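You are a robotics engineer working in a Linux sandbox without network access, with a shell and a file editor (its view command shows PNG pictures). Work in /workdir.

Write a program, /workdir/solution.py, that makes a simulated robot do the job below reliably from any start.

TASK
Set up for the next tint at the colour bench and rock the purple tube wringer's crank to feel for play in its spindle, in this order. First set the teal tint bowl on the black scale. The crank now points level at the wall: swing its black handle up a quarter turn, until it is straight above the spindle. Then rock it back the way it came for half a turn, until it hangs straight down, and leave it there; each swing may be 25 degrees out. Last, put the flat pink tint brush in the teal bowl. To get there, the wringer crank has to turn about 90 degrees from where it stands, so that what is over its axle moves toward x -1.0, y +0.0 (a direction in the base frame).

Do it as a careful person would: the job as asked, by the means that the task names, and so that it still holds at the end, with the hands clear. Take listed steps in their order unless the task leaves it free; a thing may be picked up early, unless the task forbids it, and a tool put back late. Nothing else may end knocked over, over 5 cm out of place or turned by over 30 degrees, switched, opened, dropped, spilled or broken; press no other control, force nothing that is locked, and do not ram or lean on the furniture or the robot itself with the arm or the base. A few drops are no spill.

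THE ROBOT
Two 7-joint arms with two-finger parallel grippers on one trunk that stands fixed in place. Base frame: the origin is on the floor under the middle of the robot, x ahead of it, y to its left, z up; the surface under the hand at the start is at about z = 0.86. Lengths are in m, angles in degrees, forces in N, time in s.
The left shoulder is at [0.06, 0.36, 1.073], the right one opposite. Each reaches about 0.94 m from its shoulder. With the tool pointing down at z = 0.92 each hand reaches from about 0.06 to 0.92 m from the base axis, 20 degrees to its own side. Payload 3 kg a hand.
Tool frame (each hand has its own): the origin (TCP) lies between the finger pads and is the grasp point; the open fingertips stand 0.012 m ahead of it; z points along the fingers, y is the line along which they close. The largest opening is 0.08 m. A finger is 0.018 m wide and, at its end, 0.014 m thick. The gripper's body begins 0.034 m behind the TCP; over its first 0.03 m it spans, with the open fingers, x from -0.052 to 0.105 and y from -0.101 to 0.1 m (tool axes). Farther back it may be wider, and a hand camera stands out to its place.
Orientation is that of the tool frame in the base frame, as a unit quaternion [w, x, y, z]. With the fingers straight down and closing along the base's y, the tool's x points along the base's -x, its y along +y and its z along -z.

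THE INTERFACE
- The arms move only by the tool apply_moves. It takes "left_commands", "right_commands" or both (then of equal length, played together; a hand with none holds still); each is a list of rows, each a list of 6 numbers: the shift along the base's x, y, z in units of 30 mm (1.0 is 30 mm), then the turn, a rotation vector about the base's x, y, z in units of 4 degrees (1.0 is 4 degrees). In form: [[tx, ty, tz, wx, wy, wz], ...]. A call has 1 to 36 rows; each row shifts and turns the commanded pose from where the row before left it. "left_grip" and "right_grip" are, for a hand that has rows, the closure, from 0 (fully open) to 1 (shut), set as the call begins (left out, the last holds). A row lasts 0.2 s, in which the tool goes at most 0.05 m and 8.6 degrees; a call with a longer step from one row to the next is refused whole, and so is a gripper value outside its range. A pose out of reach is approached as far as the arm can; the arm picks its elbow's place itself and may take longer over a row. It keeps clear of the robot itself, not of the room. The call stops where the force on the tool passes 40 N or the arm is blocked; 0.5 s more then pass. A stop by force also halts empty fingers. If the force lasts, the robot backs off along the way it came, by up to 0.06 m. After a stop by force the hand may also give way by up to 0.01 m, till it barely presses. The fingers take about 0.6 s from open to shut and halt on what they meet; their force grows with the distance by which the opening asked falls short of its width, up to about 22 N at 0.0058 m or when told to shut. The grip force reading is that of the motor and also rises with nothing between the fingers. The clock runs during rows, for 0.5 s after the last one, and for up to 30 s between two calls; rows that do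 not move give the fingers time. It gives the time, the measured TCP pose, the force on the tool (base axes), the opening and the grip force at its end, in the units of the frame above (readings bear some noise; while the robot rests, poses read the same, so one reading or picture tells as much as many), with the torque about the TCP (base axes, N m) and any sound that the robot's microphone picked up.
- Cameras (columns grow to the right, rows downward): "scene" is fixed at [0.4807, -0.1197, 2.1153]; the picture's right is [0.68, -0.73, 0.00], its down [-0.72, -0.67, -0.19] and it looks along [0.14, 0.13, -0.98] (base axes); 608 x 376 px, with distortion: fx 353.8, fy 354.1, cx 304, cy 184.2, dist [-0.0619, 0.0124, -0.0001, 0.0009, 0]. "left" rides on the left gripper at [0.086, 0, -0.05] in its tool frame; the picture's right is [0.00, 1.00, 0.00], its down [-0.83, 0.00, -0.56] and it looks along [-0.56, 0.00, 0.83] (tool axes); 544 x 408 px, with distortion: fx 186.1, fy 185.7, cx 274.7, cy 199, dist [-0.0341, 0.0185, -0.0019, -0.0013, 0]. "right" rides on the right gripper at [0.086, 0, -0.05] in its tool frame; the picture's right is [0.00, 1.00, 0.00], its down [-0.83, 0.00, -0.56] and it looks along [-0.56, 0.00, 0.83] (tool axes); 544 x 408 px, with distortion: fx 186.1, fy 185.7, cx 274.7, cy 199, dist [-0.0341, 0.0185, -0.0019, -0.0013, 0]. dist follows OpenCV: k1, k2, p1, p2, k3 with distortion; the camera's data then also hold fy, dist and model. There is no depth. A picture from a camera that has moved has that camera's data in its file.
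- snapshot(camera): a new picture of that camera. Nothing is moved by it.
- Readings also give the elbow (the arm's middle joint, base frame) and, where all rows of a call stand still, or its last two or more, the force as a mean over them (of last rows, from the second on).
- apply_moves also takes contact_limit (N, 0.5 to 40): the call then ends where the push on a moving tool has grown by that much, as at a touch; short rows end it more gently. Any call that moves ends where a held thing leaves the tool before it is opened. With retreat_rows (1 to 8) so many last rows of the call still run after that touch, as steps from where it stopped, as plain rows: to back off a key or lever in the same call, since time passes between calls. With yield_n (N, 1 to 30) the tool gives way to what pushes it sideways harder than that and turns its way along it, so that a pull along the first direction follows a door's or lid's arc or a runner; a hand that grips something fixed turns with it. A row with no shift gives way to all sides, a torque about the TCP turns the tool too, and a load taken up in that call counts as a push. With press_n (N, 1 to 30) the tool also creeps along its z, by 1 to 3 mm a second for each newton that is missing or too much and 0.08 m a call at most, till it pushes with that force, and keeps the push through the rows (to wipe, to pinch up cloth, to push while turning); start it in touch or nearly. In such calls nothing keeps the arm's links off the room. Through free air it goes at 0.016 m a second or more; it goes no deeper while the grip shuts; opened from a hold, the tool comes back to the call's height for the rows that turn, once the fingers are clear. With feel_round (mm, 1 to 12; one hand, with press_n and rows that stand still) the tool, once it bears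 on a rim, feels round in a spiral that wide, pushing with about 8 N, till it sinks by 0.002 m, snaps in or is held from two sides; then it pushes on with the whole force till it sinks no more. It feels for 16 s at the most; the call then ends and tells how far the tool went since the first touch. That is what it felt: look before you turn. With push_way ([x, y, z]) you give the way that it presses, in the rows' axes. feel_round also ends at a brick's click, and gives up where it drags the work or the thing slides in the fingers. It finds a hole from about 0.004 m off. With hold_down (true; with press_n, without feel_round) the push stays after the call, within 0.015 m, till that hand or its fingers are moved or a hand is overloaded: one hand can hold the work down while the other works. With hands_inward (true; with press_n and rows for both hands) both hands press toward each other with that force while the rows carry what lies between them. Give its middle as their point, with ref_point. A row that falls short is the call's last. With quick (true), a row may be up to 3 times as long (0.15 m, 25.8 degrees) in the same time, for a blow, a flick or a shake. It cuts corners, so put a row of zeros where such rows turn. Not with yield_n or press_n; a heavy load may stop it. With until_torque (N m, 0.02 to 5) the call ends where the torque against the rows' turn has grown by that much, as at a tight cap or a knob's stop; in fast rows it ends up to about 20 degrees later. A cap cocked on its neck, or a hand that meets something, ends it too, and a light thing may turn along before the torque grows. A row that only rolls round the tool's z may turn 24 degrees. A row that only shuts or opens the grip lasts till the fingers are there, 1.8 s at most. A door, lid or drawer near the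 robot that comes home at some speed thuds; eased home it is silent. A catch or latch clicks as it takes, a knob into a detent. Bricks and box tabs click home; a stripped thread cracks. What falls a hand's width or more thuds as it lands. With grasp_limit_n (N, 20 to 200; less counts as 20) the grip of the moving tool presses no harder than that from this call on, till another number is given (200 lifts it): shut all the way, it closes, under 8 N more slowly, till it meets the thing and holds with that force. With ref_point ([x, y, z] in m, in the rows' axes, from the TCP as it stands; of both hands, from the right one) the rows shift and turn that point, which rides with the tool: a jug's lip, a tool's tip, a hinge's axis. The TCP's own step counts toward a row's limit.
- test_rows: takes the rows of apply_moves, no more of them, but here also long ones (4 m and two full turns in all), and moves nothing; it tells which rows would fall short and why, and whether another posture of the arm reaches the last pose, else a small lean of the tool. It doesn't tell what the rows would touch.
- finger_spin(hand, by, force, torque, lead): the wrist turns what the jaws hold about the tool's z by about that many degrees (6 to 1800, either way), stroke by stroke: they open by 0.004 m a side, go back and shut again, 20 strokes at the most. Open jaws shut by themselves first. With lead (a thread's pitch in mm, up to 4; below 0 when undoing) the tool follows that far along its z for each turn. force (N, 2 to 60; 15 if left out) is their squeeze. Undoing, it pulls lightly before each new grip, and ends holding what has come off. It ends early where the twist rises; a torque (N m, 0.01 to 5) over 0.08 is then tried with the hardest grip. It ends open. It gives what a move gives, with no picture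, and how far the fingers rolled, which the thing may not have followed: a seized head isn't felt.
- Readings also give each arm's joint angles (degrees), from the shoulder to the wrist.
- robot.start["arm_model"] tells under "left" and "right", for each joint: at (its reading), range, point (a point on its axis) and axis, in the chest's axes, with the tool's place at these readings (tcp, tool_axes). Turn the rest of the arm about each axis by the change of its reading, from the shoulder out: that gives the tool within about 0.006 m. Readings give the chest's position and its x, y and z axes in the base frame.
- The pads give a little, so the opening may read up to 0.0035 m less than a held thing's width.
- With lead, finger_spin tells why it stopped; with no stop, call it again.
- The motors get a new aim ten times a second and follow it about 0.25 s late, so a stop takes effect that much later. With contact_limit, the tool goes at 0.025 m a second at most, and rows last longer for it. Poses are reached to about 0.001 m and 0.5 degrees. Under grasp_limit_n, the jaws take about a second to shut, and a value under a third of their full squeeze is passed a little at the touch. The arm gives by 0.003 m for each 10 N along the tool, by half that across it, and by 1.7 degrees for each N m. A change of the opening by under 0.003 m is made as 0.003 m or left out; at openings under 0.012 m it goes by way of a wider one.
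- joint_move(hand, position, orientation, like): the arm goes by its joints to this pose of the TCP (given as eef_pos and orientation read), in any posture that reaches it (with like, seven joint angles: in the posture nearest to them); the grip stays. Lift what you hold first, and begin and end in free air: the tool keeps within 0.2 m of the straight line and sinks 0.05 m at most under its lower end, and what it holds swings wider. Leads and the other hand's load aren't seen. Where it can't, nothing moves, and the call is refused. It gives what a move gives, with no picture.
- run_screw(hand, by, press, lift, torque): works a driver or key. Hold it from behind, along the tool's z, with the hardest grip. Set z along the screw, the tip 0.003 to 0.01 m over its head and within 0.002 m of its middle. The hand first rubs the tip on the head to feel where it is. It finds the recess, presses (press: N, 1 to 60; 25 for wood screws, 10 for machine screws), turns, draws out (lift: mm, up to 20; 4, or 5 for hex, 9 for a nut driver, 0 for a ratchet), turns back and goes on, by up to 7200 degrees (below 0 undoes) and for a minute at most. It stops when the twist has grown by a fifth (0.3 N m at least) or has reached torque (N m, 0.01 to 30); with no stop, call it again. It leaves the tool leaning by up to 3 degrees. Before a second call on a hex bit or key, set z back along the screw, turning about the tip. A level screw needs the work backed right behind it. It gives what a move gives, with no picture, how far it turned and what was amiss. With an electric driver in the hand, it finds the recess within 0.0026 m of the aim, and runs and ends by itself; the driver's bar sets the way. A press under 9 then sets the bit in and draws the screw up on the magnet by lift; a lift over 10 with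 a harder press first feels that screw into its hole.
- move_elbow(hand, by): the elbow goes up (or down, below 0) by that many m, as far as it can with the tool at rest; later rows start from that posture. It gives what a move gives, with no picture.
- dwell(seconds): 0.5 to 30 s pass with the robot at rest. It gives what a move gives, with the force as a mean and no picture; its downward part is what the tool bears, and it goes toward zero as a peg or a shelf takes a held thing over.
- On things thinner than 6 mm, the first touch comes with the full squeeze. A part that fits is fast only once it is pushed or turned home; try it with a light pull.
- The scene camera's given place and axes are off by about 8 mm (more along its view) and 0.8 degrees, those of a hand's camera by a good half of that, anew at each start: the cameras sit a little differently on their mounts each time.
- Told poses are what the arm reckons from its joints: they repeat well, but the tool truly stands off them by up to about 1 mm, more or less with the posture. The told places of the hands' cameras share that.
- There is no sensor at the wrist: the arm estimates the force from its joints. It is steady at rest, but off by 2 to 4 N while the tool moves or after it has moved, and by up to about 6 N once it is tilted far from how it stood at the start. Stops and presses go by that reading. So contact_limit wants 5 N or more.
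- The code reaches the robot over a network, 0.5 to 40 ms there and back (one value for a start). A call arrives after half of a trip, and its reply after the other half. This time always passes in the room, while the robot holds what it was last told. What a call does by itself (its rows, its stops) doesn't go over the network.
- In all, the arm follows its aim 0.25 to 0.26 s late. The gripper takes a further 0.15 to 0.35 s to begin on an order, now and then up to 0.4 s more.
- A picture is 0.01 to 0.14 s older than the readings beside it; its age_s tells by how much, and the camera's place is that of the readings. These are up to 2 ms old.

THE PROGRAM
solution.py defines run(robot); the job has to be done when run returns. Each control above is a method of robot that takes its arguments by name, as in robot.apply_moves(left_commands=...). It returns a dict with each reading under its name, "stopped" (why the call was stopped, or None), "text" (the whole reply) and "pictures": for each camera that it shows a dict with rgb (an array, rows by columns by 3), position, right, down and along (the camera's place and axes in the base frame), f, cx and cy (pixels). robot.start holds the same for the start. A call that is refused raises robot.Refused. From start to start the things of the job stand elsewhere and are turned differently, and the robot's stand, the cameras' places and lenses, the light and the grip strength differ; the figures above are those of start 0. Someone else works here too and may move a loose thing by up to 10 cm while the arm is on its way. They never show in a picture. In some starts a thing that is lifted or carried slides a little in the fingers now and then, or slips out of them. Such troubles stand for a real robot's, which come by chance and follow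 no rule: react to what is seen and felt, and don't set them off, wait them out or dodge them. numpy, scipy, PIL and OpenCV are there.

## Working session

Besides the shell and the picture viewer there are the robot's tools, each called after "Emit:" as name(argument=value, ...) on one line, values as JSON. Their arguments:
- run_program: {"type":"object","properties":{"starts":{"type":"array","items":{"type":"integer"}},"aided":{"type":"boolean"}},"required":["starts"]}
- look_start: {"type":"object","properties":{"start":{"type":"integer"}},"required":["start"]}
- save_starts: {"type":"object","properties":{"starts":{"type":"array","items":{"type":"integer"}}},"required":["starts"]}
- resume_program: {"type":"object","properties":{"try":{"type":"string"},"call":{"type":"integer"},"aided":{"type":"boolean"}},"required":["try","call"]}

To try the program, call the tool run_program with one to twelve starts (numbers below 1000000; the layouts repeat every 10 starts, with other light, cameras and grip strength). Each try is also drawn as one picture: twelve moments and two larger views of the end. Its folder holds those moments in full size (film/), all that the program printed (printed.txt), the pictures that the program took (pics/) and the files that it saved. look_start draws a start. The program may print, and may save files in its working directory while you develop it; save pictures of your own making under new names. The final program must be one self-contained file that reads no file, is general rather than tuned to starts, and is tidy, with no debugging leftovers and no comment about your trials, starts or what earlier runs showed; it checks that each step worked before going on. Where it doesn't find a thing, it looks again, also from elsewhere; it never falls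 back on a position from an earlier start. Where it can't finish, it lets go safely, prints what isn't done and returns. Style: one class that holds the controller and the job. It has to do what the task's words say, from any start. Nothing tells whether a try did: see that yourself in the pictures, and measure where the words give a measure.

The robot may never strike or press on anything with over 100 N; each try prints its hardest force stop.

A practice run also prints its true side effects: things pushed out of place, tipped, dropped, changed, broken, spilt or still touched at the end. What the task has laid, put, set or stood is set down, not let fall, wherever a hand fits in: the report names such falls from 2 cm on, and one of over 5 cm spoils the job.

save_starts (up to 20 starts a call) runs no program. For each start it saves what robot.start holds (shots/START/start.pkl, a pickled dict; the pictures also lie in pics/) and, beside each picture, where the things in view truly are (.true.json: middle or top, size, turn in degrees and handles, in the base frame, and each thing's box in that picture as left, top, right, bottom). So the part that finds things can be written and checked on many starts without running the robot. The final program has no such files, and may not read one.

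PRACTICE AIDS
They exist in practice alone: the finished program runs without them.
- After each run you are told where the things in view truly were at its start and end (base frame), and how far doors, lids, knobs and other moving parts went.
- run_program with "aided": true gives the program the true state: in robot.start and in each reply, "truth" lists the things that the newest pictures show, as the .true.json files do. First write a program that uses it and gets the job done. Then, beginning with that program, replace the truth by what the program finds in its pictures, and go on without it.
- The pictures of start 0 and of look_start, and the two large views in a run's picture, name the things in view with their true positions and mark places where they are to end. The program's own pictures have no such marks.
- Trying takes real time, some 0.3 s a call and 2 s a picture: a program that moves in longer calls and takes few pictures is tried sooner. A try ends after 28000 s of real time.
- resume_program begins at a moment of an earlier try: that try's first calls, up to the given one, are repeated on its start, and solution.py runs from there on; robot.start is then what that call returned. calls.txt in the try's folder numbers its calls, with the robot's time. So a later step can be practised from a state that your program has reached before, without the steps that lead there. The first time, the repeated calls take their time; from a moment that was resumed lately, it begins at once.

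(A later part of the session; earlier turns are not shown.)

View /tmp/v.png

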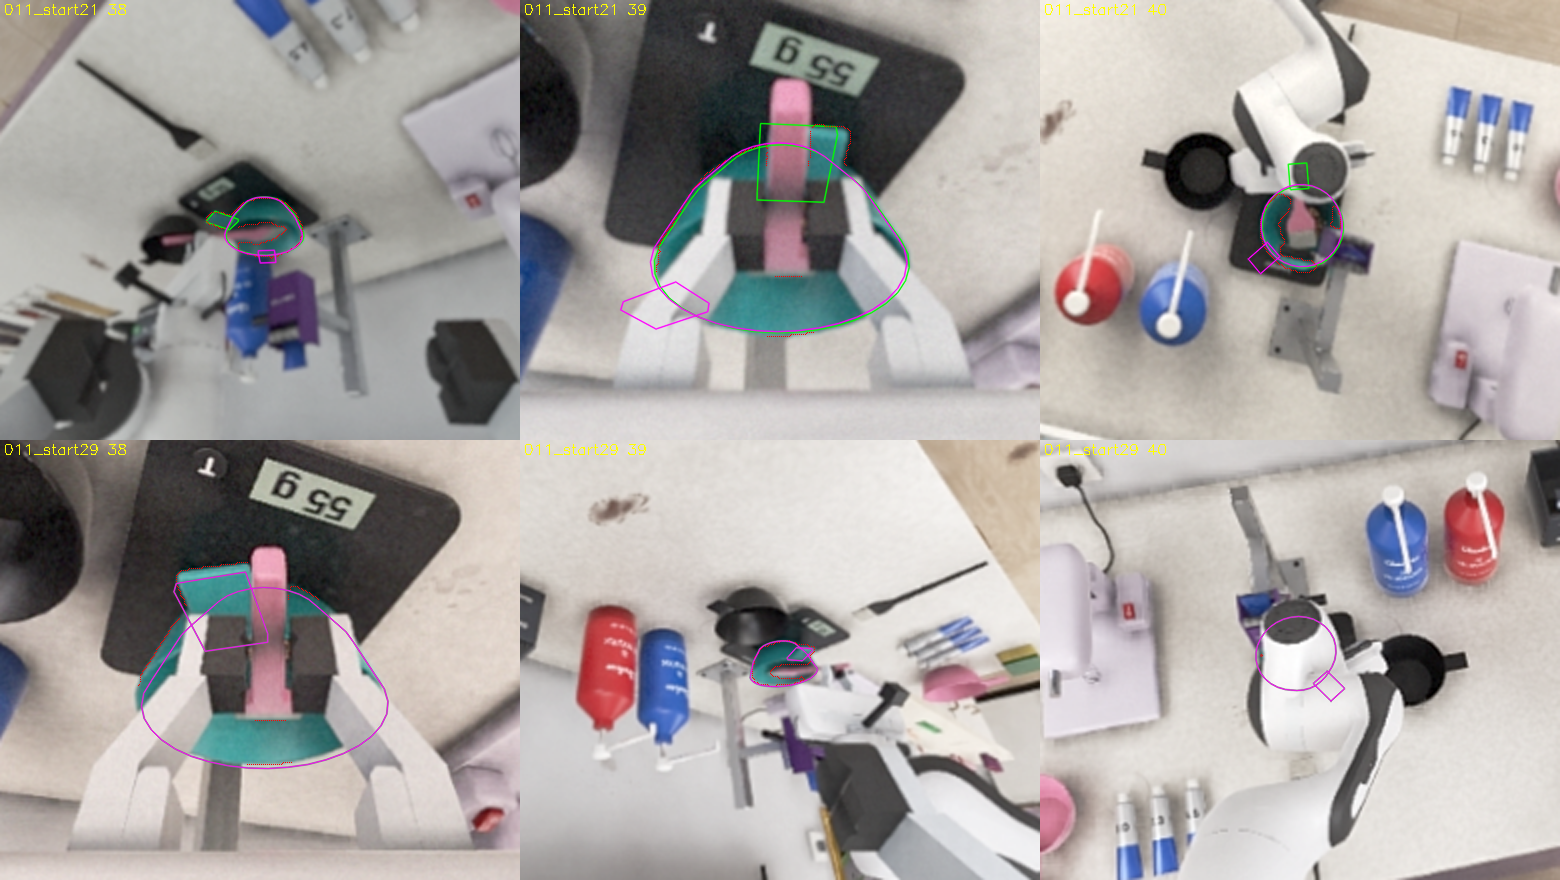

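Emit:
run_program(starts=[32,34,36,37,30,31,33,35,38,39], aided=true)

```text
start 32: the program ran to its end; ended at 156 s after 105 calls; force stops 0; side effects: none; picture: runs/012_start32/film.png
truly, at the start (base frame, m): tint bowl middle [0.601, -0.033, 0.888], turned 86.0 degrees; kitchen scale pan top [0.828, 0.153, 0.878], turned -90.0 degrees; wringer crank middle [0.888, 0.05, 1.108], turned to 90.0 degrees (shut 0.0, open 360.0); tint brush middle [0.565, 0.123, 0.863], turned 0.0 degrees
truly, at the end (base frame, m): tint bowl middle [0.811, 0.138, 0.906], turned -179.0 degrees; kitchen scale pan top [0.828, 0.153, 0.878], turned -90.0 degrees; wringer crank middle [0.856, 0.05, 1.07], turned to 10.2 degrees (shut 0.0, open 360.0); tint brush middle [0.774, 0.137, 0.934], turned 1.0 degrees; sponge middle [0.51, 0.55, 0.876]; colour cream tube middle [0.596, 0.4, 0.869], turned -90.0 degrees; colour cream tube middle [0.596, 0.345, 0.869], turned -90.0 degrees; tint bowl middle [0.632, 0.53, 0.888], turned 180.0 degrees
truly, parts that move: wringer crank turns from 0 (shut) to 360 (open) degrees: 90 at the start, 10.2 to 174 on the way, 10.2 at the end; 20 vol developer pump slides from 0 (shut) to 13 (open) mm: -0 at the start, -0 to -0 on the way, -0 at the end; kitchen scale tare button slides from 0 (shut) to 2 (open) mm: -0 at the start, -0 to -0 on the way, -0 at the end; 30 vol developer pump slides from 0 (shut) to 13 (open) mm: -0 at the start, -0 to -0 on the way, -0 at the end; far left top colour drawer slides from 0 (shut) to 352 (open) mm: 0.3 at the start, 0.3 to 0.3 on the way, 0.3 at the end; mixer whisk turns from 0 (shut) to 360 (open) degrees: 0 at the start, 0 to 0 on the way, 0 at the end; mixer switch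 turns from -12 (shut) to 12 (open) degrees: -12 at the start, -12 to -12 on the way, -12 at the end; mixer head turns from 0 (shut) to 65 (open) degrees: -0 at the start, -0 to -0 on the way, -0 at the end
Done: set the teal bowl on the scale
Done: rock the wringer's crank
Done: put the pink brush in the bowl

start 34: the program ran to its end; ended at 156 s after 107 calls; force stops 0; side effects: none; picture: runs/012_start34/film.png
truly, at the start (base frame, m): tint bowl middle [0.469, -0.242, 0.888], turned 139.0 degrees; kitchen scale pan top [0.728, 0.043, 0.878], turned -90.0 degrees; wringer crank middle [0.788, 0.05, 1.108], turned to 90.0 degrees (shut 0.0, open 360.0); tint brush middle [0.444, -0.026, 0.863], turned -6.0 degrees
truly, at the end (base frame, m): tint bowl middle [0.709, 0.06, 0.906], turned 179.0 degrees; kitchen scale pan top [0.728, 0.043, 0.878], turned -90.0 degrees; wringer crank middle [0.751, 0.05, 1.069], turned to 2.4 degrees (shut 0.0, open 360.0); tint brush middle [0.675, 0.039, 0.935], turned 23.0 degrees; sponge middle [0.41, 0.55, 0.876]; colour cream tube middle [0.496, 0.4, 0.869], turned -90.0 degrees; tint bowl middle [0.532, 0.53, 0.888], turned 180.0 degrees; colour cream tube middle [0.496, 0.345, 0.869], turned -90.0 degrees; tube cap middle [0.56, 0.4, 0.874], turned -90.0 degrees; tube cap middle [0.56, 0.345, 0.874], turned -90.0 degrees; colour cream tube middle [0.496, 0.29, 0.869], turned -90.0 degrees; tube cap middle [0.56, 0.29, 0.874], turned -90.0 degrees
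truly, parts that move: wringer crank turns from 0 (shut) to 360 (open) degrees: 90 at the start, 2.4 to 179.3 on the way, 2.4 at the end; kitchen scale tare button slides from 0 (shut) to 2 (open) mm: -0 at the start, -0 to -0 on the way, -0 at the end; 30 vol developer pump slides from 0 (shut) to 13 (open) mm: -0 at the start, -0 to -0 on the way, -0 at the end; 20 vol developer pump slides from 0 (shut) to 13 (open) mm: -0 at the start, -0 to -0 on the way, -0 at the end; far left top colour drawer slides from 0 (shut) to 352 (open) mm: 0.3 at the start, 0.3 to 0.3 on the way, 0.3 at the end; mixer switch turns from -12 (shut) to 12 (open) degrees: -12 at the start, -12 to -12 on the way, -12 at the end; mixer head turns from 0 (shut) to 65 (open) degrees: -0 at the start, -0 to -0 on the way, -0 at the end
The bowl has slid in the fingers
The bowl has slid in the fingers
Done: set the teal bowl on the scale
Done: rock the wringer's crank
The left hand stopped short: stopped in row 5 (left hand): the held thing left the tool; the commanded pose is now the measured one
Done: put the pink brush in the bowl

start 36: the program ran to its end; ended at 133 s after 90 calls; force stops 0; side effects: none; picture: runs/012_start36/film.png
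truly, at the start (base frame, m): tint bowl middle [0.584, -0.156, 0.888], turned -154.0 degrees; kitchen scale pan top [0.728, 0.224, 0.878], turned -90.0 degrees; wringer crank middle [0.788, 0.1, 1.108], turned to 90.0 degrees (shut 0.0, open 360.0); tint brush middle [0.465, 0.194, 0.863], turned 0.0 degrees; colour cream tube middle [0.73, 0.16, 1.08], turned -90.0 degrees
truly, at the end (base frame, m): tint bowl middle [0.71, 0.204, 0.906], turned -177.0 degrees; kitchen scale pan top [0.728, 0.224, 0.878], turned -90.0 degrees; wringer crank middle [0.753, 0.1, 1.07], turned to 5.8 degrees (shut 0.0, open 360.0); tint brush middle [0.673, 0.202, 0.934], turned 3.0 degrees; colour cream tube middle [0.496, 0.45, 0.869], turned -90.0 degrees; sponge middle [0.41, 0.6, 0.876]; colour cream tube middle [0.496, 0.395, 0.869], turned -90.0 degrees; colour cream tube middle [0.496, 0.34, 0.869], turned -90.0 degrees; tube cap middle [0.56, 0.45, 0.874], turned -90.0 degrees; tint bowl middle [0.532, 0.58, 0.888], turned 180.0 degrees; tube cap middle [0.56, 0.395, 0.874], turned -90.0 degrees; tube cap middle [0.56, 0.34, 0.874], turned -90.0 degrees; tint brush middle [0.465, 0.264, 0.863], turned 0.0 degrees
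truly, parts that move: wringer crank turns from 0 (shut) to 360 (open) degrees: 90 at the start, 5.8 to 181.3 on the way, 5.8 at the end; 30 vol developer pump slides from 0 (shut) to 13 (open) mm: -0 at the start, -0 to -0 on the way, -0 at the end; 20 vol developer pump slides from 0 (shut) to 13 (open) mm: -0 at the start, -0 to -0 on the way, -0 at the end; kitchen scale tare button slides from 0 (shut) to 2 (open) mm: -0 at the start, -0 to -0 on the way, -0 at the end; far left top colour drawer slides from 0 (shut) to 352 (open) mm: 0.3 at the start, 0.3 to 0.3 on the way, 0.3 at the end; mixer whisk turns from 0 (shut) to 360 (open) degrees: 0 at the start, 0 to 0 on the way, 0 at the end; mixer switch turns from -12 (shut) to 12 (open) degrees: -12 at the start, -12 to -12 on the way, -12 at the end; mixer head turns from 0 (shut) to 65 (open) degrees: -0 at the start, -0 to -0 on the way, -0 at the end
Done: set the teal bowl on the scale
Done: rock the wringer's crank
Done: put the pink brush in the bowl

start 37: the program ran to its end; ended at 149 s after 94 calls; force stops 0; side effects: none; picture: runs/012_start37/film.png
truly, at the start (base frame, m): tint bowl middle [0.552, -0.082, 0.888], turned -7.0 degrees; kitchen scale pan top [0.828, 0.193, 0.878], turned -90.0 degrees; wringer crank middle [0.888, 0.05, 1.108], turned to 90.0 degrees (shut 0.0, open 360.0); tint brush middle [0.555, 0.138, 0.863], turned -168.0 degrees
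truly, at the end (base frame, m): tint bowl middle [0.81, 0.177, 0.906], turned 166.0 degrees; kitchen scale pan top [0.828, 0.193, 0.878], turned -90.0 degrees; wringer crank middle [0.849, 0.05, 1.069], turned to 0.7 degrees (shut 0.0, open 360.0); tint brush middle [0.771, 0.172, 0.935], turned 1.0 degrees; sponge middle [0.51, 0.55, 0.876]; colour cream tube middle [0.596, 0.4, 0.869], turned -90.0 degrees; colour cream tube middle [0.596, 0.345, 0.869], turned -90.0 degrees; tint bowl middle [0.632, 0.53, 0.888], turned 180.0 degrees
truly, parts that move: wringer crank turns from 0 (shut) to 360 (open) degrees: 90 at the start, 0.7 to 175.1 on the way, 0.7 at the end; 20 vol developer pump slides from 0 (shut) to 13 (open) mm: -0 at the start, -0 to -0 on the way, -0 at the end; 30 vol developer pump slides from 0 (shut) to 13 (open) mm: -0 at the start, -0 to -0 on the way, -0 at the end; kitchen scale tare button slides from 0 (shut) to 2 (open) mm: -0 at the start, -0 to -0 on the way, -0 at the end; far left top colour drawer slides from 0 (shut) to 352 (open) mm: 0.3 at the start, 0.3 to 0.3 on the way, 0.3 at the end; mixer whisk turns from 0 (shut) to 360 (open) degrees: 0 at the start, 0 to 0 on the way, 0 at the end; mixer switch turns from -12 (shut) to 12 (open) degrees: -12 at the start, -12 to -12 on the way, -12 at the end; mixer head turns from 0 (shut) to 65 (open) degrees: -0 at the start, -0 to -0 on the way, -0 at the end
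Done: set the teal bowl on the scale
Done: rock the wringer's crank
The brush has slid in the fingers
Done: put the pink brush in the bowl

start 30: the program ran to its end; ended at 204 s after 145 calls; force stops 0; side effects: none; picture: runs/012_start30/film.png
truly, at the start (base frame, m): tint bowl middle [0.495, -0.262, 0.888], turned -37.0 degrees; kitchen scale pan top [0.778, 0.115, 0.878], turned -90.0 degrees; wringer crank middle [0.838, 0.1, 1.108], turned to 90.0 degrees (shut 0.0, open 360.0); tint brush middle [0.529, 0.052, 0.863], turned -8.0 degrees
truly, at the end (base frame, m): tint bowl middle [0.756, 0.129, 0.906], turned -176.0 degrees; kitchen scale pan top [0.778, 0.115, 0.878], turned -90.0 degrees; wringer crank middle [0.802, 0.1, 1.069], turned to 3.9 degrees (shut 0.0, open 360.0); tint brush middle [0.719, 0.125, 0.935], turned 5.0 degrees; sponge middle [0.46, 0.6, 0.876]; colour cream tube middle [0.546, 0.45, 0.869], turned -90.0 degrees; colour cream tube middle [0.546, 0.395, 0.869], turned -90.0 degrees; colour cream tube middle [0.546, 0.34, 0.869], turned -90.0 degrees; tint bowl middle [0.582, 0.58, 0.888], turned 180.0 degrees; tube cap middle [0.61, 0.45, 0.874], turned -90.0 degrees; tube cap middle [0.61, 0.395, 0.874], turned -90.0 degrees; tube cap middle [0.61, 0.34, 0.874], turned -90.0 degrees
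truly, parts that move: wringer crank turns from 0 (shut) to 360 (open) degrees: 90 at the start, 3.9 to 177.9 on the way, 3.9 at the end; 30 vol developer pump slides from 0 (shut) to 13 (open) mm: -0 at the start, -0 to -0 on the way, -0 at the end; kitchen scale tare button slides from 0 (shut) to 2 (open) mm: -0 at the start, -0 to -0 on the way, -0 at the end; foil feed button slides from 0 (shut) to 3 (open) mm: -0 at the start, -0 to -0 on the way, -0 at the end; 20 vol developer pump slides from 0 (shut) to 13 (open) mm: -0 at the start, -0 to -0 on the way, -0 at the end; foil dispenser lid turns from 0 (shut) to 100 (open) degrees: -0 at the start, -0 to -0 on the way, -0 at the end; mixer switch turns from -12 (shut) to 12 (open) degrees: -12 at the start, -12 to -12 on the way, -12 at the end; far left top colour drawer slides from 0 (shut) to 352 (open) mm: 0.3 at the start, 0.3 to 0.3 on the way, 0.3 at the end
The bowl lies elsewhere now
Done: set the teal bowl on the scale
Done: rock the wringer's crank
The bowl stands elsewhere now
The bowl has left the scale's pan
The bowl lies elsewhere now
Done: put the pink brush in the bowl

start 31: the program ran to its end; ended at 140 s after 99 calls; force stops 0; side effects: none; picture: runs/012_start31/film.png
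truly, at the start (base frame, m): tint bowl middle [0.45, -0.22, 0.888], turned 122.0 degrees; kitchen scale pan top [0.728, 0.142, 0.878], turned -90.0 degrees; wringer crank middle [0.788, 0.15, 1.108], turned to 90.0 degrees (shut 0.0, open 360.0); tint brush middle [0.465, 0.112, 0.863], turned 0.0 degrees; colour cream tube middle [0.73, 0.21, 1.08], turned -90.0 degrees
truly, at the end (base frame, m): tint bowl middle [0.707, 0.159, 0.906], turned -165.0 degrees; kitchen scale pan top [0.728, 0.142, 0.878], turned -90.0 degrees; wringer crank middle [0.752, 0.15, 1.07], turned to 4.7 degrees (shut 0.0, open 360.0); tint brush middle [0.672, 0.145, 0.935], turned 19.0 degrees; colour cream tube middle [0.496, 0.445, 0.869], turned -90.0 degrees; colour cream tube middle [0.496, 0.5, 0.869], turned -90.0 degrees; colour cream tube middle [0.496, 0.39, 0.869], turned -90.0 degrees; tube cap middle [0.56, 0.445, 0.874], turned -90.0 degrees; tube cap middle [0.56, 0.5, 0.874], turned -90.0 degrees; sponge middle [0.41, 0.65, 0.876]; tube cap middle [0.56, 0.39, 0.874], turned -90.0 degrees; tint bowl middle [0.532, 0.63, 0.888], turned 180.0 degrees
truly, parts that move: wringer crank turns from 0 (shut) to 360 (open) degrees: 90 at the start, 4.7 to 185 on the way, 4.7 at the end; kitchen scale tare button slides from 0 (shut) to 2 (open) mm: -0 at the start, -0 to -0 on the way, -0 at the end; 30 vol developer pump slides from 0 (shut) to 13 (open) mm: -0 at the start, -0 to -0 on the way, -0 at the end; far left top colour drawer slides from 0 (shut) to 352 (open) mm: 0.3 at the start, 0.3 to 0.3 on the way, 0.3 at the end; 20 vol developer pump slides from 0 (shut) to 13 (open) mm: -0 at the start, -0 to -0 on the way, -0 at the end; mixer switch turns from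 -12 (shut) to 12 (open) degrees: -12 at the start, -12 to -12 on the way, -12 at the end; mixer head turns from 0 (shut) to 65 (open) degrees: -0 at the start, -0 to -0 on the way, -0 at the end
The bowl lies elsewhere now
The bowl has slid in the fingers
Done: set the teal bowl on the scale
Done: rock the wringer's crank
Done: put the pink brush in the bowl

start 33: the program ran to its end; ended at 132 s after 91 calls; force stops 0; side effects: none; picture: runs/012_start33/film.png
truly, at the start (base frame, m): tint bowl middle [0.42, -0.123, 0.888], turned -175.0 degrees; kitchen scale pan top [0.678, 0.216, 0.878], turned -90.0 degrees; wringer crank middle [0.738, 0.1, 1.108], turned to 90.0 degrees (shut 0.0, open 360.0); tint brush middle [0.378, 0.123, 0.863], turned -3.0 degrees; colour cream tube middle [0.68, 0.16, 1.08], turned -90.0 degrees; 30 vol developer pump middle [0.804, -0.19, 1.105], slid to -0.0 (shut 0.0, open 0.013); 20 vol developer pump middle [0.804, -0.06, 1.105], slid to -0.0 (shut 0.0, open 0.013)
truly, at the end (base frame, m): tint bowl middle [0.664, 0.206, 0.906], turned 150.0 degrees; kitchen scale pan top [0.678, 0.216, 0.878], turned -90.0 degrees; wringer crank middle [0.702, 0.1, 1.07], turned to 5.0 degrees (shut 0.0, open 360.0); tint brush middle [0.624, 0.197, 0.934], turned 1.0 degrees; colour cream tube middle [0.446, 0.45, 0.869], turned -90.0 degrees; colour cream tube middle [0.446, 0.395, 0.869], turned -90.0 degrees; tube cap middle [0.51, 0.45, 0.874], turned -90.0 degrees; sponge middle [0.36, 0.6, 0.876]; tint bowl middle [0.482, 0.58, 0.888], turned 180.0 degrees; tube cap middle [0.51, 0.395, 0.874], turned -90.0 degrees; colour cream tube middle [0.446, 0.34, 0.869], turned -90.0 degrees; tube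 cap middle [0.51, 0.34, 0.874], turned -90.0 degrees; tint brush middle [0.415, 0.256, 0.863], turned 0.0 degrees
truly, parts that move: wringer crank turns from 0 (shut) to 360 (open) degrees: 90 at the start, 5 to 178.6 on the way, 5 at the end; 30 vol developer pump slides from 0 (shut) to 13 (open) mm: -0 at the start, -0 to -0 on the way, -0 at the end; 20 vol developer pump slides from 0 (shut) to 13 (open) mm: -0 at the start, -0 to -0 on the way, -0 at the end; kitchen scale tare button slides from 0 (shut) to 2 (open) mm: -0 at the start, -0 to -0 on the way, -0 at the end; far left top colour drawer slides from 0 (shut) to 352 (open) mm: 0.3 at the start, 0.3 to 0.3 on the way, 0.3 at the end; mixer whisk turns from 0 (shut) to 360 (open) degrees: 0 at the start, 0 to 0 on the way, 0 at the end; mixer switch turns from -12 (shut) to 12 (open) degrees: -12 at the start, -12 to -12 on the way, -12 at the end; mixer head turns from 0 (shut) to 65 (open) degrees: -0 at the start, -0 to -0 on the way, -0 at the end
Done: set the teal bowl on the scale
Done: rock the wringer's crank
Done: put the pink brush in the bowl

start 35: the program ran to its end; ended at 130 s after 90 calls; force stops 0; side effects: none; picture: runs/012_start35/film.png
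truly, at the start (base frame, m): tint bowl middle [0.535, -0.282, 0.888], turned -116.0 degrees; kitchen scale pan top [0.778, 0.086, 0.878], turned -90.0 degrees; wringer crank middle [0.838, 0.05, 1.108], turned to 90.0 degrees (shut 0.0, open 360.0); tint brush middle [0.515, 0.056, 0.863], turned 0.0 degrees
truly, at the end (base frame, m): tint bowl middle [0.763, 0.089, 0.906], turned -164.0 degrees; kitchen scale pan top [0.778, 0.086, 0.878], turned -90.0 degrees; wringer crank middle [0.805, 0.05, 1.07], turned to 9.0 degrees (shut 0.0, open 360.0); tint brush middle [0.724, 0.092, 0.935], turned 1.0 degrees; sponge middle [0.46, 0.55, 0.876]; colour cream tube middle [0.546, 0.4, 0.869], turned -90.0 degrees; tint bowl middle [0.582, 0.53, 0.888], turned 180.0 degrees; colour cream tube middle [0.546, 0.345, 0.869], turned -90.0 degrees; tube cap middle [0.61, 0.4, 0.874], turned -90.0 degrees; colour cream tube middle [0.546, 0.29, 0.869], turned -90.0 degrees; tube cap middle [0.61, 0.345, 0.874], turned -90.0 degrees
truly, parts that move: wringer crank turns from 0 (shut) to 360 (open) degrees: 90 at the start, 9 to 182.4 on the way, 9 at the end; 30 vol developer pump slides from 0 (shut) to 13 (open) mm: -0 at the start, -0 to -0 on the way, -0 at the end; kitchen scale tare button slides from 0 (shut) to 2 (open) mm: -0 at the start, -0 to -0 on the way, -0 at the end; 20 vol developer pump slides from 0 (shut) to 13 (open) mm: -0 at the start, -0 to -0 on the way, -0 at the end; mixer switch turns from -12 (shut) to 12 (open) degrees: -12 at the start, -12 to -12 on the way, -12 at the end; far left top colour drawer slides from 0 (shut) to 352 (open) mm: 0.3 at the start, 0.3 to 0.3 on the way, 0.3 at the end
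Done: set the teal bowl on the scale
Done: rock the wringer's crank
Done: put the pink brush in the bowl

start 38: the program ran to its end; ended at 142 s after 91 calls; force stops 0; side effects: none; picture: runs/012_start38/film.png
truly, at the start (base frame, m): tint bowl middle [0.479, -0.147, 0.888], turned -63.0 degrees; kitchen scale pan top [0.728, 0.107, 0.878], turned -90.0 degrees; wringer crank middle [0.788, 0.1, 1.108], turned to 90.0 degrees (shut 0.0, open 360.0); tint brush middle [0.453, 0.035, 0.863], turned -173.0 degrees
truly, at the end (base frame, m): tint bowl middle [0.711, 0.117, 0.906], turned -165.0 degrees; kitchen scale pan top [0.728, 0.107, 0.878], turned -90.0 degrees; wringer crank middle [0.752, 0.1, 1.07], turned to 4.7 degrees (shut 0.0, open 360.0); tint brush middle [0.671, 0.119, 0.936], turned 2.0 degrees; colour cream tube middle [0.496, 0.45, 0.869], turned -90.0 degrees; sponge middle [0.41, 0.6, 0.876]; colour cream tube middle [0.496, 0.395, 0.869], turned -90.0 degrees; colour cream tube middle [0.496, 0.34, 0.869], turned -90.0 degrees; tube cap middle [0.56, 0.45, 0.874], turned -90.0 degrees; tint bowl middle [0.532, 0.58, 0.888], turned 180.0 degrees; tube cap middle [0.56, 0.395, 0.874], turned -90.0 degrees; tube cap middle [0.56, 0.34, 0.874], turned -90.0 degrees
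truly, parts that move: wringer crank turns from 0 (shut) to 360 (open) degrees: 90 at the start, 4.7 to 179.6 on the way, 4.7 at the end; kitchen scale tare button slides from 0 (shut) to 2 (open) mm: -0 at the start, -0 to -0 on the way, -0 at the end; 30 vol developer pump slides from 0 (shut) to 13 (open) mm: -0 at the start, -0 to -0 on the way, -0 at the end; 20 vol developer pump slides from 0 (shut) to 13 (open) mm: -0 at the start, -0 to -0 on the way, -0 at the end; mixer head turns from 0 (shut) to 65 (open) degrees: -0 at the start, -0 to -0 on the way, -0 at the end; far left top colour drawer slides from 0 (shut) to 352 (open) mm: 0.3 at the start, 0.3 to 0.3 on the way, 0.3 at the end
The bowl has slid in the fingers
Done: set the teal bowl on the scale
Done: rock the wringer's crank
Done: put the pink brush in the bowl

start 39: the program ran to its end; ended at 157 s after 106 calls; force stops 0; side effects: none; picture: runs/012_start39/film.png
truly, at the start (base frame, m): tint bowl middle [0.386, -0.224, 0.888], turned -26.0 degrees; kitchen scale pan top [0.678, 0.125, 0.878], turned -90.0 degrees; wringer crank middle [0.738, 0.1, 1.108], turned to 90.0 degrees (shut 0.0, open 360.0); tint brush middle [0.439, 0.029, 0.863], turned -43.0 degrees; colour cream tube middle [0.68, 0.16, 1.08], turned -90.0 degrees
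truly, at the end (base frame, m): tint bowl middle [0.661, 0.124, 0.906], turned -151.0 degrees; kitchen scale pan top [0.678, 0.125, 0.878], turned -90.0 degrees; wringer crank middle [0.704, 0.1, 1.07], turned to 8.0 degrees (shut 0.0, open 360.0); tint brush middle [0.622, 0.134, 0.934], turned -1.0 degrees; colour cream tube middle [0.446, 0.45, 0.869], turned -90.0 degrees; colour cream tube middle [0.446, 0.395, 0.869], turned -90.0 degrees; tube cap middle [0.51, 0.45, 0.874], turned -90.0 degrees; sponge middle [0.36, 0.6, 0.876]; tint bowl middle [0.482, 0.58, 0.888], turned 180.0 degrees; tube cap middle [0.51, 0.395, 0.874], turned -90.0 degrees; colour cream tube middle [0.446, 0.34, 0.869], turned -90.0 degrees; tube cap middle [0.51, 0.34, 0.874], turned -90.0 degrees
truly, parts that move: wringer crank turns from 0 (shut) to 360 (open) degrees: 90 at the start, 8 to 184 on the way, 8 at the end; 30 vol developer pump slides from 0 (shut) to 13 (open) mm: -0 at the start, -0 to -0 on the way, -0 at the end; kitchen scale tare button slides from 0 (shut) to 2 (open) mm: -0 at the start, -0 to -0 on the way, -0 at the end; 20 vol developer pump slides from 0 (shut) to 13 (open) mm: -0 at the start, -0 to -0 on the way, -0 at the end; mixer switch turns from -12 (shut) to 12 (open) degrees: -12 at the start, -12 to -12 on the way, -12 at the end; mixer head turns from 0 (shut) to 65 (open) degrees: -0 at the start, -0 to -0 on the way, -0 at the end; far left top colour drawer slides from 0 (shut) to 352 (open) mm: 0.3 at the start, 0.3 to 0.3 on the way, 0.3 at the end
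The right hand stopped short: stopped in row 6 (right hand): the held thing left the tool; the commanded pose is now the measured one
Done: set the teal bowl on the scale
Done: rock the wringer's crank
Done: put the pink brush in the bowl
```

```bash
cd /workdir; echo 30; grep -v '   width' runs/012_start30/log.txt | sed -E 's/ q \[[^]]*\]//' | cut -c1-190 | awk '$1>100' | head -60; echo 34;  grep -v '   width' runs/012_start34/log.txt | sed -E 's/ q \[[^]]*\]//' | cut -c1-190 | awk '($1>25 && $1<48) || $1>108'
```

```text
30
 102.0    move l [380, 460, 1240, -40, 20, 0, 0] e [-0.1  0.5 -0.8] F [-0.1, 1.0, 0.1] w 0.0456 
 103.1 locate scale ['l30', 'r31', 's32'] True 0.82 err [0.8 0.3 0.  4.2 0.  0.  0. ] tilt None now None
 103.1 locate bowl ['l30', 'r31', 's32'] True 1.0 err [ 1.5 -0.6 -2.  -0.8  0.   0.   0. ] tilt 0 now None
 103.1 locate brush ['l30', 'r31', 's32'] True 1.0 err [ 0.4  0.5  0.5 -1.   0.   0.   0. ] tilt 0 now None
 103.1 plan 0.71 min 0.71 ('right', [-0.07, 0.015, 18.0, 0.0, 0.0], 'hd', -8, 4)
 111.6    move r [460, 63, 995, -9, 18, 0, 0] e [-0.6  0.9  0.2] F [-1.1, -1.6, 1.0] w 0.0363 
 111.6 locate brush ['r33'] True 0.99 err [ 0.4  0.5  0.5 -1.   0.   0.   0. ] tilt 0 now None
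 113.4    move r [460, 63, 925, -9, 18, 0, 0] e [ 0.6 -0.8  0.1] F [0.0, -1.0, 1.2] w 0.0363 
 113.4 approach brush 34 True err [-0.8 -0.8  0.5 -0.3  0.   0.   0. ] tilt 0 now None
 116.5    move r [459, 61, 875, -8, 18, 0, 0] e [ 0.4 -0.2 -0.5] F [-0.6, -1.4, 1.9] w 0.0363 
 119.5    move r [459, 61, 913, -8, 18, 0, 0] e [-0.1  0.   0.2] F [-0.3, -1.6, 0.9] w 0.0111 
 119.5 plan 0.13 min 0.13 ('right', [-0.07, 0.015, 18.0, 0.0, 0.0], 'hd', -8, 24)
 122.5    move r [507, 8, 957, 24, 23, 0, 0] e [-0.   0.2  0.6] F [0.5, -2.0, 1.3] w 0.0111 
 122.5 hold brush 35 [-70.   15.4  18.    0.    0. ]  0.91 err [-0.9 -0.6  0.1  0.2  5.   0.   0. ] tilt 4 now None
 122.5 locate bowl ['l35', 'r36', 's37'] True 0.98 err [ 1.5 -0.6 -2.  -0.8  0.   0.   0. ] tilt 0 now None
 125.5    move r [594, 47, 973, 24, 18, 0, 0] e [-0.6 -0.7 -1. ] F [0.9, -1.2, 1.1] w 0.0111 
 125.5 hold brush 38 [-70.   15.4  18.    0.    0. ]  0.9 err [-0.8 -0.9  1.   0.2  0.   0.   0. ] tilt 0 now None
 125.5 locate bowl ['l38', 'r39', 's40'] True 0.95 err [ 1.5 -0.6 -2.  -0.8  0.   0.   0. ] tilt 0 now None
 128.2    move r [661, 78, 982, 24, -2, 0, 0] e [ 0.6 -0.4 -0. ] F [1.2, -0.9, -0.5] w 0.0111 
 128.2 hold brush 41 [-70.   15.4  18.    0.    0. ]  0.9 err [ -2.4  -0.6   1.3   0.2 -20.    0.    0. ] tilt 20 now None
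 128.2 locate bowl ['l41', 'r42', 's43'] True 0.75 err [-30.1 -10.4  -8.2 178.4  11.1  11.4   0. ] tilt 0 now None
 134.5    move r [459, 61, 913, -8, 18, 0, 0] e [0.3 0.  0.4] F [-1.1, -0.9, -0.7] w 0.0111 
 137.0    move r [459, 61, 875, -8, 18, 0, 0] e [0.1 0.7 0.5] F [0.5, -2.3, 0.9] w 0.0111 
 139.7    move r [447, 63, 913, -8, 18, 0, 0] e [0.2 0.  0.2] F [-0.6, -1.5, 0.8] w 0.0363 
 144.6    move r [380, -460, 1240, 40, 20, 0, 0] e [ 0.3 -0.7  0.4] F [1.0, -0.6, 0.8] w 0.0363 
 145.7 locate scale ['l44', 'r45', 's46'] True 0.82 err [0.8 0.3 0.  4.2 0.  0.  0. ] tilt None now None
 145.7 locate bowl ['l44', 'r45', 's46'] True 0.9 err [-30.1 -10.4  -8.2 178.4  11.1  11.4   0. ] tilt 0 now None
 145.7 locate brush ['l44', 'r45', 's46'] True 1.0 err [-0.8 -0.8  0.5  0.7  0.   0.   0. ] tilt 0 now None
 145.7 locate scale ['l47', 'r48', 's49'] True 0.81 err [0.8 0.3 0.  4.2 0.  0.  0. ] tilt None now None
 145.7 locate bowl ['l47', 'r48', 's49'] True 0.9 err [-30.1 -10.4  -8.2 178.4  11.1  11.4   0. ] tilt 0 now None
 145.7 plan 17.87 min 17.87 ('left', [-0.062, 0.048, 18.0, -90.0, 100.0], 'hd', -76, 4)
 156.3    move l [721, 186, 1024, -77, 29, 11, -90] e [-0.3 -0.1  0.2] F [-0.6, 0.5, -0.3] w 0.0618 
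 156.3 locate bowl ['l50'] True 0.94 err [0.2 5.4 0.  0.7 0.  0.  0. ] tilt 0 now None
 156.3 plan None min 102.57 None
 156.3 approach bowl 50 False err [0.2 5.4 0.  0.7 0.  0.  0. ] tilt 0 now None
 159.6    move l [709, 202, 1058, -77, 29, 11, -90] e [0.  0.5 0.1] F [-0.5, 1.2, -1.1] w 0.0618 
 165.3    move l [380, 460, 1240, -40, 20, 0, 0] e [ 0.9  0.4 -0.1] F [0.3, 1.2, 0.4] w 0.0618 
 166.5 locate scale ['l51', 'r52', 's53'] True 0.82 err [0.8 0.3 0.  4.2 0.  0.  0. ] tilt None now None
 166.5 locate bowl ['l51', 'r52', 's53'] True 0.98 err [0.2 5.4 0.  0.7 0.  0.  0. ] tilt 0 now None
 166.5 locate scale ['l54', 'r55', 's56'] True 0.82 err [0.8 0.3 0.  4.2 0.  0.  0. ] tilt None now None
 166.5 locate bowl ['l54', 'r55', 's56'] True 0.98 err [0.2 5.4 0.  0.7 0.  0.  0. ] tilt 0 now None
 166.5 locate brush ['l54', 'r55', 's56'] True 1.0 err [-0.8 -0.8  0.5  0.7  0.   0.   0. ] tilt 0 now None
 166.5 plan 0.71 min 0.71 ('right', [-0.055, 0.016, 24.0, 0.0, 0.0], 'hd', -8, 4)
 175.6    move r [474, 59, 996, -8, 24, 0, 0] e [-0.9 -0.6 -1.2] F [0.9, -0.5, 0.7] w 0.036 
 175.6 locate brush ['r57'] True 1.0 err [-0.8 -0.8  0.5  0.7  0.   0.   0. ] tilt 0 now None
 177.4    move r [474, 59, 926, -8, 24, 0, 0] e [0.1 0.1 0.5] F [0.0, -2.0, 1.6] w 0.036 
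 177.4 approach brush 58 True err [-0.9 -1.   0.5  0.3  0.   0.   0. ] tilt 0 now None
 180.4    move r [474, 59, 876, -9, 24, 0, 0] e [ 0.4 -0.4  0.3] F [1.0, -1.5, 0.6] w 0.036 
 183.6    move r [474, 59, 914, -9, 24, 0, 0] e [-0.2  0.2 -0. ] F [0.1, -1.5, 0.5] w 0.0111 
 183.6 plan 0.13 min 0.13 ('right', [-0.055, 0.016, 24.0, 0.0, 0.0], 'hd', -8, 4)
 186.0    move r [496, 115, 961, 4, 29, 0, 0] e [-0.2 -0.3  0.4] F [-0.4, -3.3, -0.2] w 0.0111 
 186.0 hold brush 59 [-55.   15.8  24.    0.    0. ]  0.92 err [-0.5 -0.7  0.1 -0.8  5.   0.   0. ] tilt 5 now None
 186.0 locate bowl ['l59', 'r60', 's61'] True 0.98 err [0.2 5.4 0.  0.7 0.  0.  0. ] tilt 0 now None
 189.1    move r [591, 122, 975, 4, 24, 0, 0] e [-0.1  0.4 -0.7] F [0.7, -1.0, 1.5] w 0.0108 
 189.1 hold brush 62 [-55.   15.8  24.    0.    0. ]  0.85 err [-0.3 -1.7  1.  -0.8  0.   0.   0. ] tilt 0 now None
 189.1 locate bowl ['l62', 'r63', 's64'] True 0.95 err [0.2 5.4 0.  0.7 0.  0.  0. ] tilt 0 now None
 191.7    move r [663, 128, 980, 4, 4, 0, 0] e [ 0.7 -0.1 -0.8] F [-0.9, -0.5, 0.4] w 0.0108 
 191.7 hold brush 65 [-55.   15.8  24.    0.    0. ]  0.87 err [ -2.4  -1.    1.3  -0.8 -20.    0.    0. ] tilt 20 now None
 191.7 locate bowl ['l65', 'r66', 's67'] True 0.87 err [-4.7 -0.5  0.   0.3  0.   0.   0. ] tilt 0 now None
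 194.5    move r [668, 122, 968, 4, 1, 0, 0] e [-0.3  0.6  0.7] F [0.0, 0.1, 0.9] w 0.0111 
34
  26.6    move l [418, -198, 950, -41, 24, 0, 0] e [-0.   0.2  0.2] F [0.2, 1.2, -1.8] w 0.0294 
  26.6 plan 0.11 min 0.11 ('left', [-0.085, 0.052, 24.0, 0.0, 0.0], 'hd', -40, 0)
  30.4    move l [463, 59, 950, 1, 24, 0, 0] e [-0.5 -0.1 -0.8] F [-0.2, 0.7, -0.4] w 0.0294 
  30.4 hold bowl 11 [-88.1  58.8  22.7   0.    0. ] SLID 0.98 err [ 4.3 -0.6 -2.8 -0.5  1.3  0.   0. ] tilt 0 now None
  30.4 locate scale ['l11', 'r12', 's13'] True 0.8 err [ 5.4 -3.6  0.   0.5  0.   0.   0. ] tilt None now None
  34.0    move l [575, 60, 957, 1, 23, 0, 0] e [ 0.2 -0.3  0.4] F [-0.2, 2.1, 0.8] w 0.0293 
  34.0 hold bowl 14 [-90.3  56.5  29.5   0.    0. ] SLID 0.91 err [ 0.9 -0.6  0.9 -0.5 -6.8  0.   0. ] tilt 6 now None
  34.0 locate scale ['l14', 'r15', 's16'] True 0.85 err [ 2.4 -2.   0.   0.1  0.   0.   0. ] tilt None now None
  37.0    move l [640, 62, 949, 1, 30, 0, 0] e [ 0.4  0.3 -0.3] F [-0.3, 0.7, -0.3] w 0.0293 
  37.0 hold bowl 17 [-90.3  56.5  29.5   0.    0. ]  0.94 err [ 5.  -0.4 -4.  -0.5  0.   0.   0. ] tilt 0 now None
  37.0 locate scale ['l17', 'r18', 's19'] True 0.78 err [ 2.4 -2.   0.   0.5  0.   0.   0. ] tilt None now None
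  39.3    move l [640, 62, 933, 1, 30, 0, 0] e [-0.7 -0.3  0.8] F [-1.0, 1.4, 0.5] w 0.0293 
  42.0    move l [620, 62, 967, 1, 30, 0, 0] e [ 0.7  0.1 -1. ] F [1.2, 1.6, 3.0] w 0.0623 
  46.3    move l [380, 460, 1240, -40, 20, 0, 0] e [-0.9 -0.1  0.6] F [-1.2, 1.6, 0.2] w 0.0623 
  47.2 locate scale ['l20', 'r21', 's22'] True 0.86 err [ 2.4 -2.   0.   0.5  0.   0.   0. ] tilt None now None
  47.2 locate bowl ['l20', 'r21', 's22'] True 0.99 err [ 4.   1.6 -2.  -0.5  0.   0.   0. ] tilt 0 now None
  47.2 plan 1.74 min 1.74 ('left', [90.0, 0.45, 45.0, -90.0], 'hd', 0, 0)
 110.1    move l [388, -20, 907, -6, 18, 0, 0] e [-0.3  0.3 -6.8] F [-1.4, 2.1, 0.3] w 0.0 STOP stopped in row 5 (left hand): the held thing left the tool; the commanded pose is now the meas
 112.7    move l [375, -19, 945, -6, 18, 0, 0] e [-0.2 -0.1 -0.2] F [-0.4, 1.4, -0.3] w 0.036 
 117.2    move l [380, 460, 1240, -40, 20, 0, 0] e [-0.5  0.1  0.6] F [0.4, 0.5, 1.0] w 0.036 
 119.0 locate scale ['l32', 'r33', 's34'] True 0.86 err [ 2.4 -2.   0.   0.5  0.   0.   0. ] tilt None now None
 119.0 locate bowl ['l32', 'r33', 's34'] True 0.99 err [ 4.   1.6 -2.  -0.5  0.   0.   0. ] tilt 0 now None
 119.0 locate brush ['l32', 'r33', 's34'] True 1.0 err [0.6 0.1 0.5 0.1 0.  0.  0. ] tilt 0 now None
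 119.0 plan 0.8 min 0.8 ('left', [-0.055, 0.015, 18.0, 0.0, 0.0], 'hd', -5, 20)
 127.7    move l [388, -20, 995, -6, 18, 0, 0] e [-0.9  0.2  0.5] F [-1.2, 2.3, 0.8] w 0.0364 
 127.7 locate brush ['l35'] True 1.0 err [0.6 0.1 0.5 0.1 0.  0.  0. ] tilt 0 now None
 129.4    move l [388, -20, 925, -6, 18, 0, 0] e [ 0.2 -0.1 -0.2] F [-0.2, 1.1, 1.1] w 0.0364 
 129.4 approach brush 36 True err [-1.  -0.3  0.5 -0.5  0.   0.   0. ] tilt 0 now None
 132.5    move l [386, -20, 875, -7, 18, 0, 0] e [ 0.5  0.3 -0.3] F [-1.7, 0.8, 2.6] w 0.0364 
 135.5    move l [386, -20, 913, -7, 18, 0, 0] e [-0.1 -0.3  0.4] F [-0.9, 2.9, 1.1] w 0.0108 
 135.5 plan 0.25 min 0.25 ('left', [-0.055, 0.015, 18.0, 0.0, 0.0], 'hd', -6, 20)
 138.3    move l [467, -36, 958, 21, 23, 0, 0] e [0.3 0.1 0. ] F [-0.8, 1.3, -1.6] w 0.0108 
 138.3 hold brush 37 [-55.   15.4  18.    0.    0. ]  0.91 err [ 0.1 -0.1  0.1 -0.5  5.   0.   0. ] tilt 5 now None
 138.3 locate bowl ['l37', 'r38', 's39'] True 0.86 err [ 3.2 -6.1  0.  -3.2  0.   0.   0. ] tilt 0 now None
 141.7    move l [555, -10, 973, 21, 18, 0, 0] e [ 0.2  0.2 -0.6] F [-0.1, 1.6, 1.3] w 0.0108 
 141.7 hold brush 40 [-55.   15.4  18.    0.    0. ]  0.86 err [-0.3  0.3  0.   0.5  0.   0.   0. ] tilt 0 now None
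 141.7 locate bowl ['l40', 'r41', 's42'] True 0.71 err [ 1.6 -3.4  0.  40.1  0.   0.   0. ] tilt 0 now None
 144.8    move l [622, 18, 977, 21, -2, 0, 0] e [-0.3 -0.2  0.4] F [-0.2, 1.6, 1.0] w 0.0108 
 144.8 hold brush 43 [-55.   15.4  18.    0.    0. ]  0.87 err [ -0.9   0.4  -0.7  -0.5 -20.    0.    0. ] tilt 20 now None
 144.8 locate bowl ['l43', 'r44', 's45'] True 0.83 err [ 1.6 -3.4 -2.  -0.5  0.   0.   0. ] tilt 0 now None
 147.4    move l [630, 21, 965, 21, -5, 0, 0] e [ 0.1 -0.   1.3] F [-0.8, 1.7, 1.9] w 0.0108 
 150.0    move l [607, 13, 995, 21, -5, 0, 0] e [ 0.3 -0.2 -0.1] F [1.5, 0.7, 0.7] w 0.0358 
 154.5    move l [380, 460, 1240, -40, 20, 0, 0] e [ 0.1 -0.1  0.1] F [-0.7, 1.6, 1.0] w 0.0358 
 155.8 locate scale ['l46', 'r47', 's48'] True 0.82 err [ 2.4 -2.   0.   0.5  0.   0.   0. ] tilt None now None
 155.8 locate bowl ['l46', 'r47', 's48'] True 0.99 err [ 1.6 -1.8 -2.   1.5  0.   0.   0. ] tilt 0 now None
 155.8 locate brush ['l46', 'r47', 's48'] True 0.94 err [ -1.8  -3.6   1.7   0.7 -28.7   0.    0. ] tilt 29 now None
```

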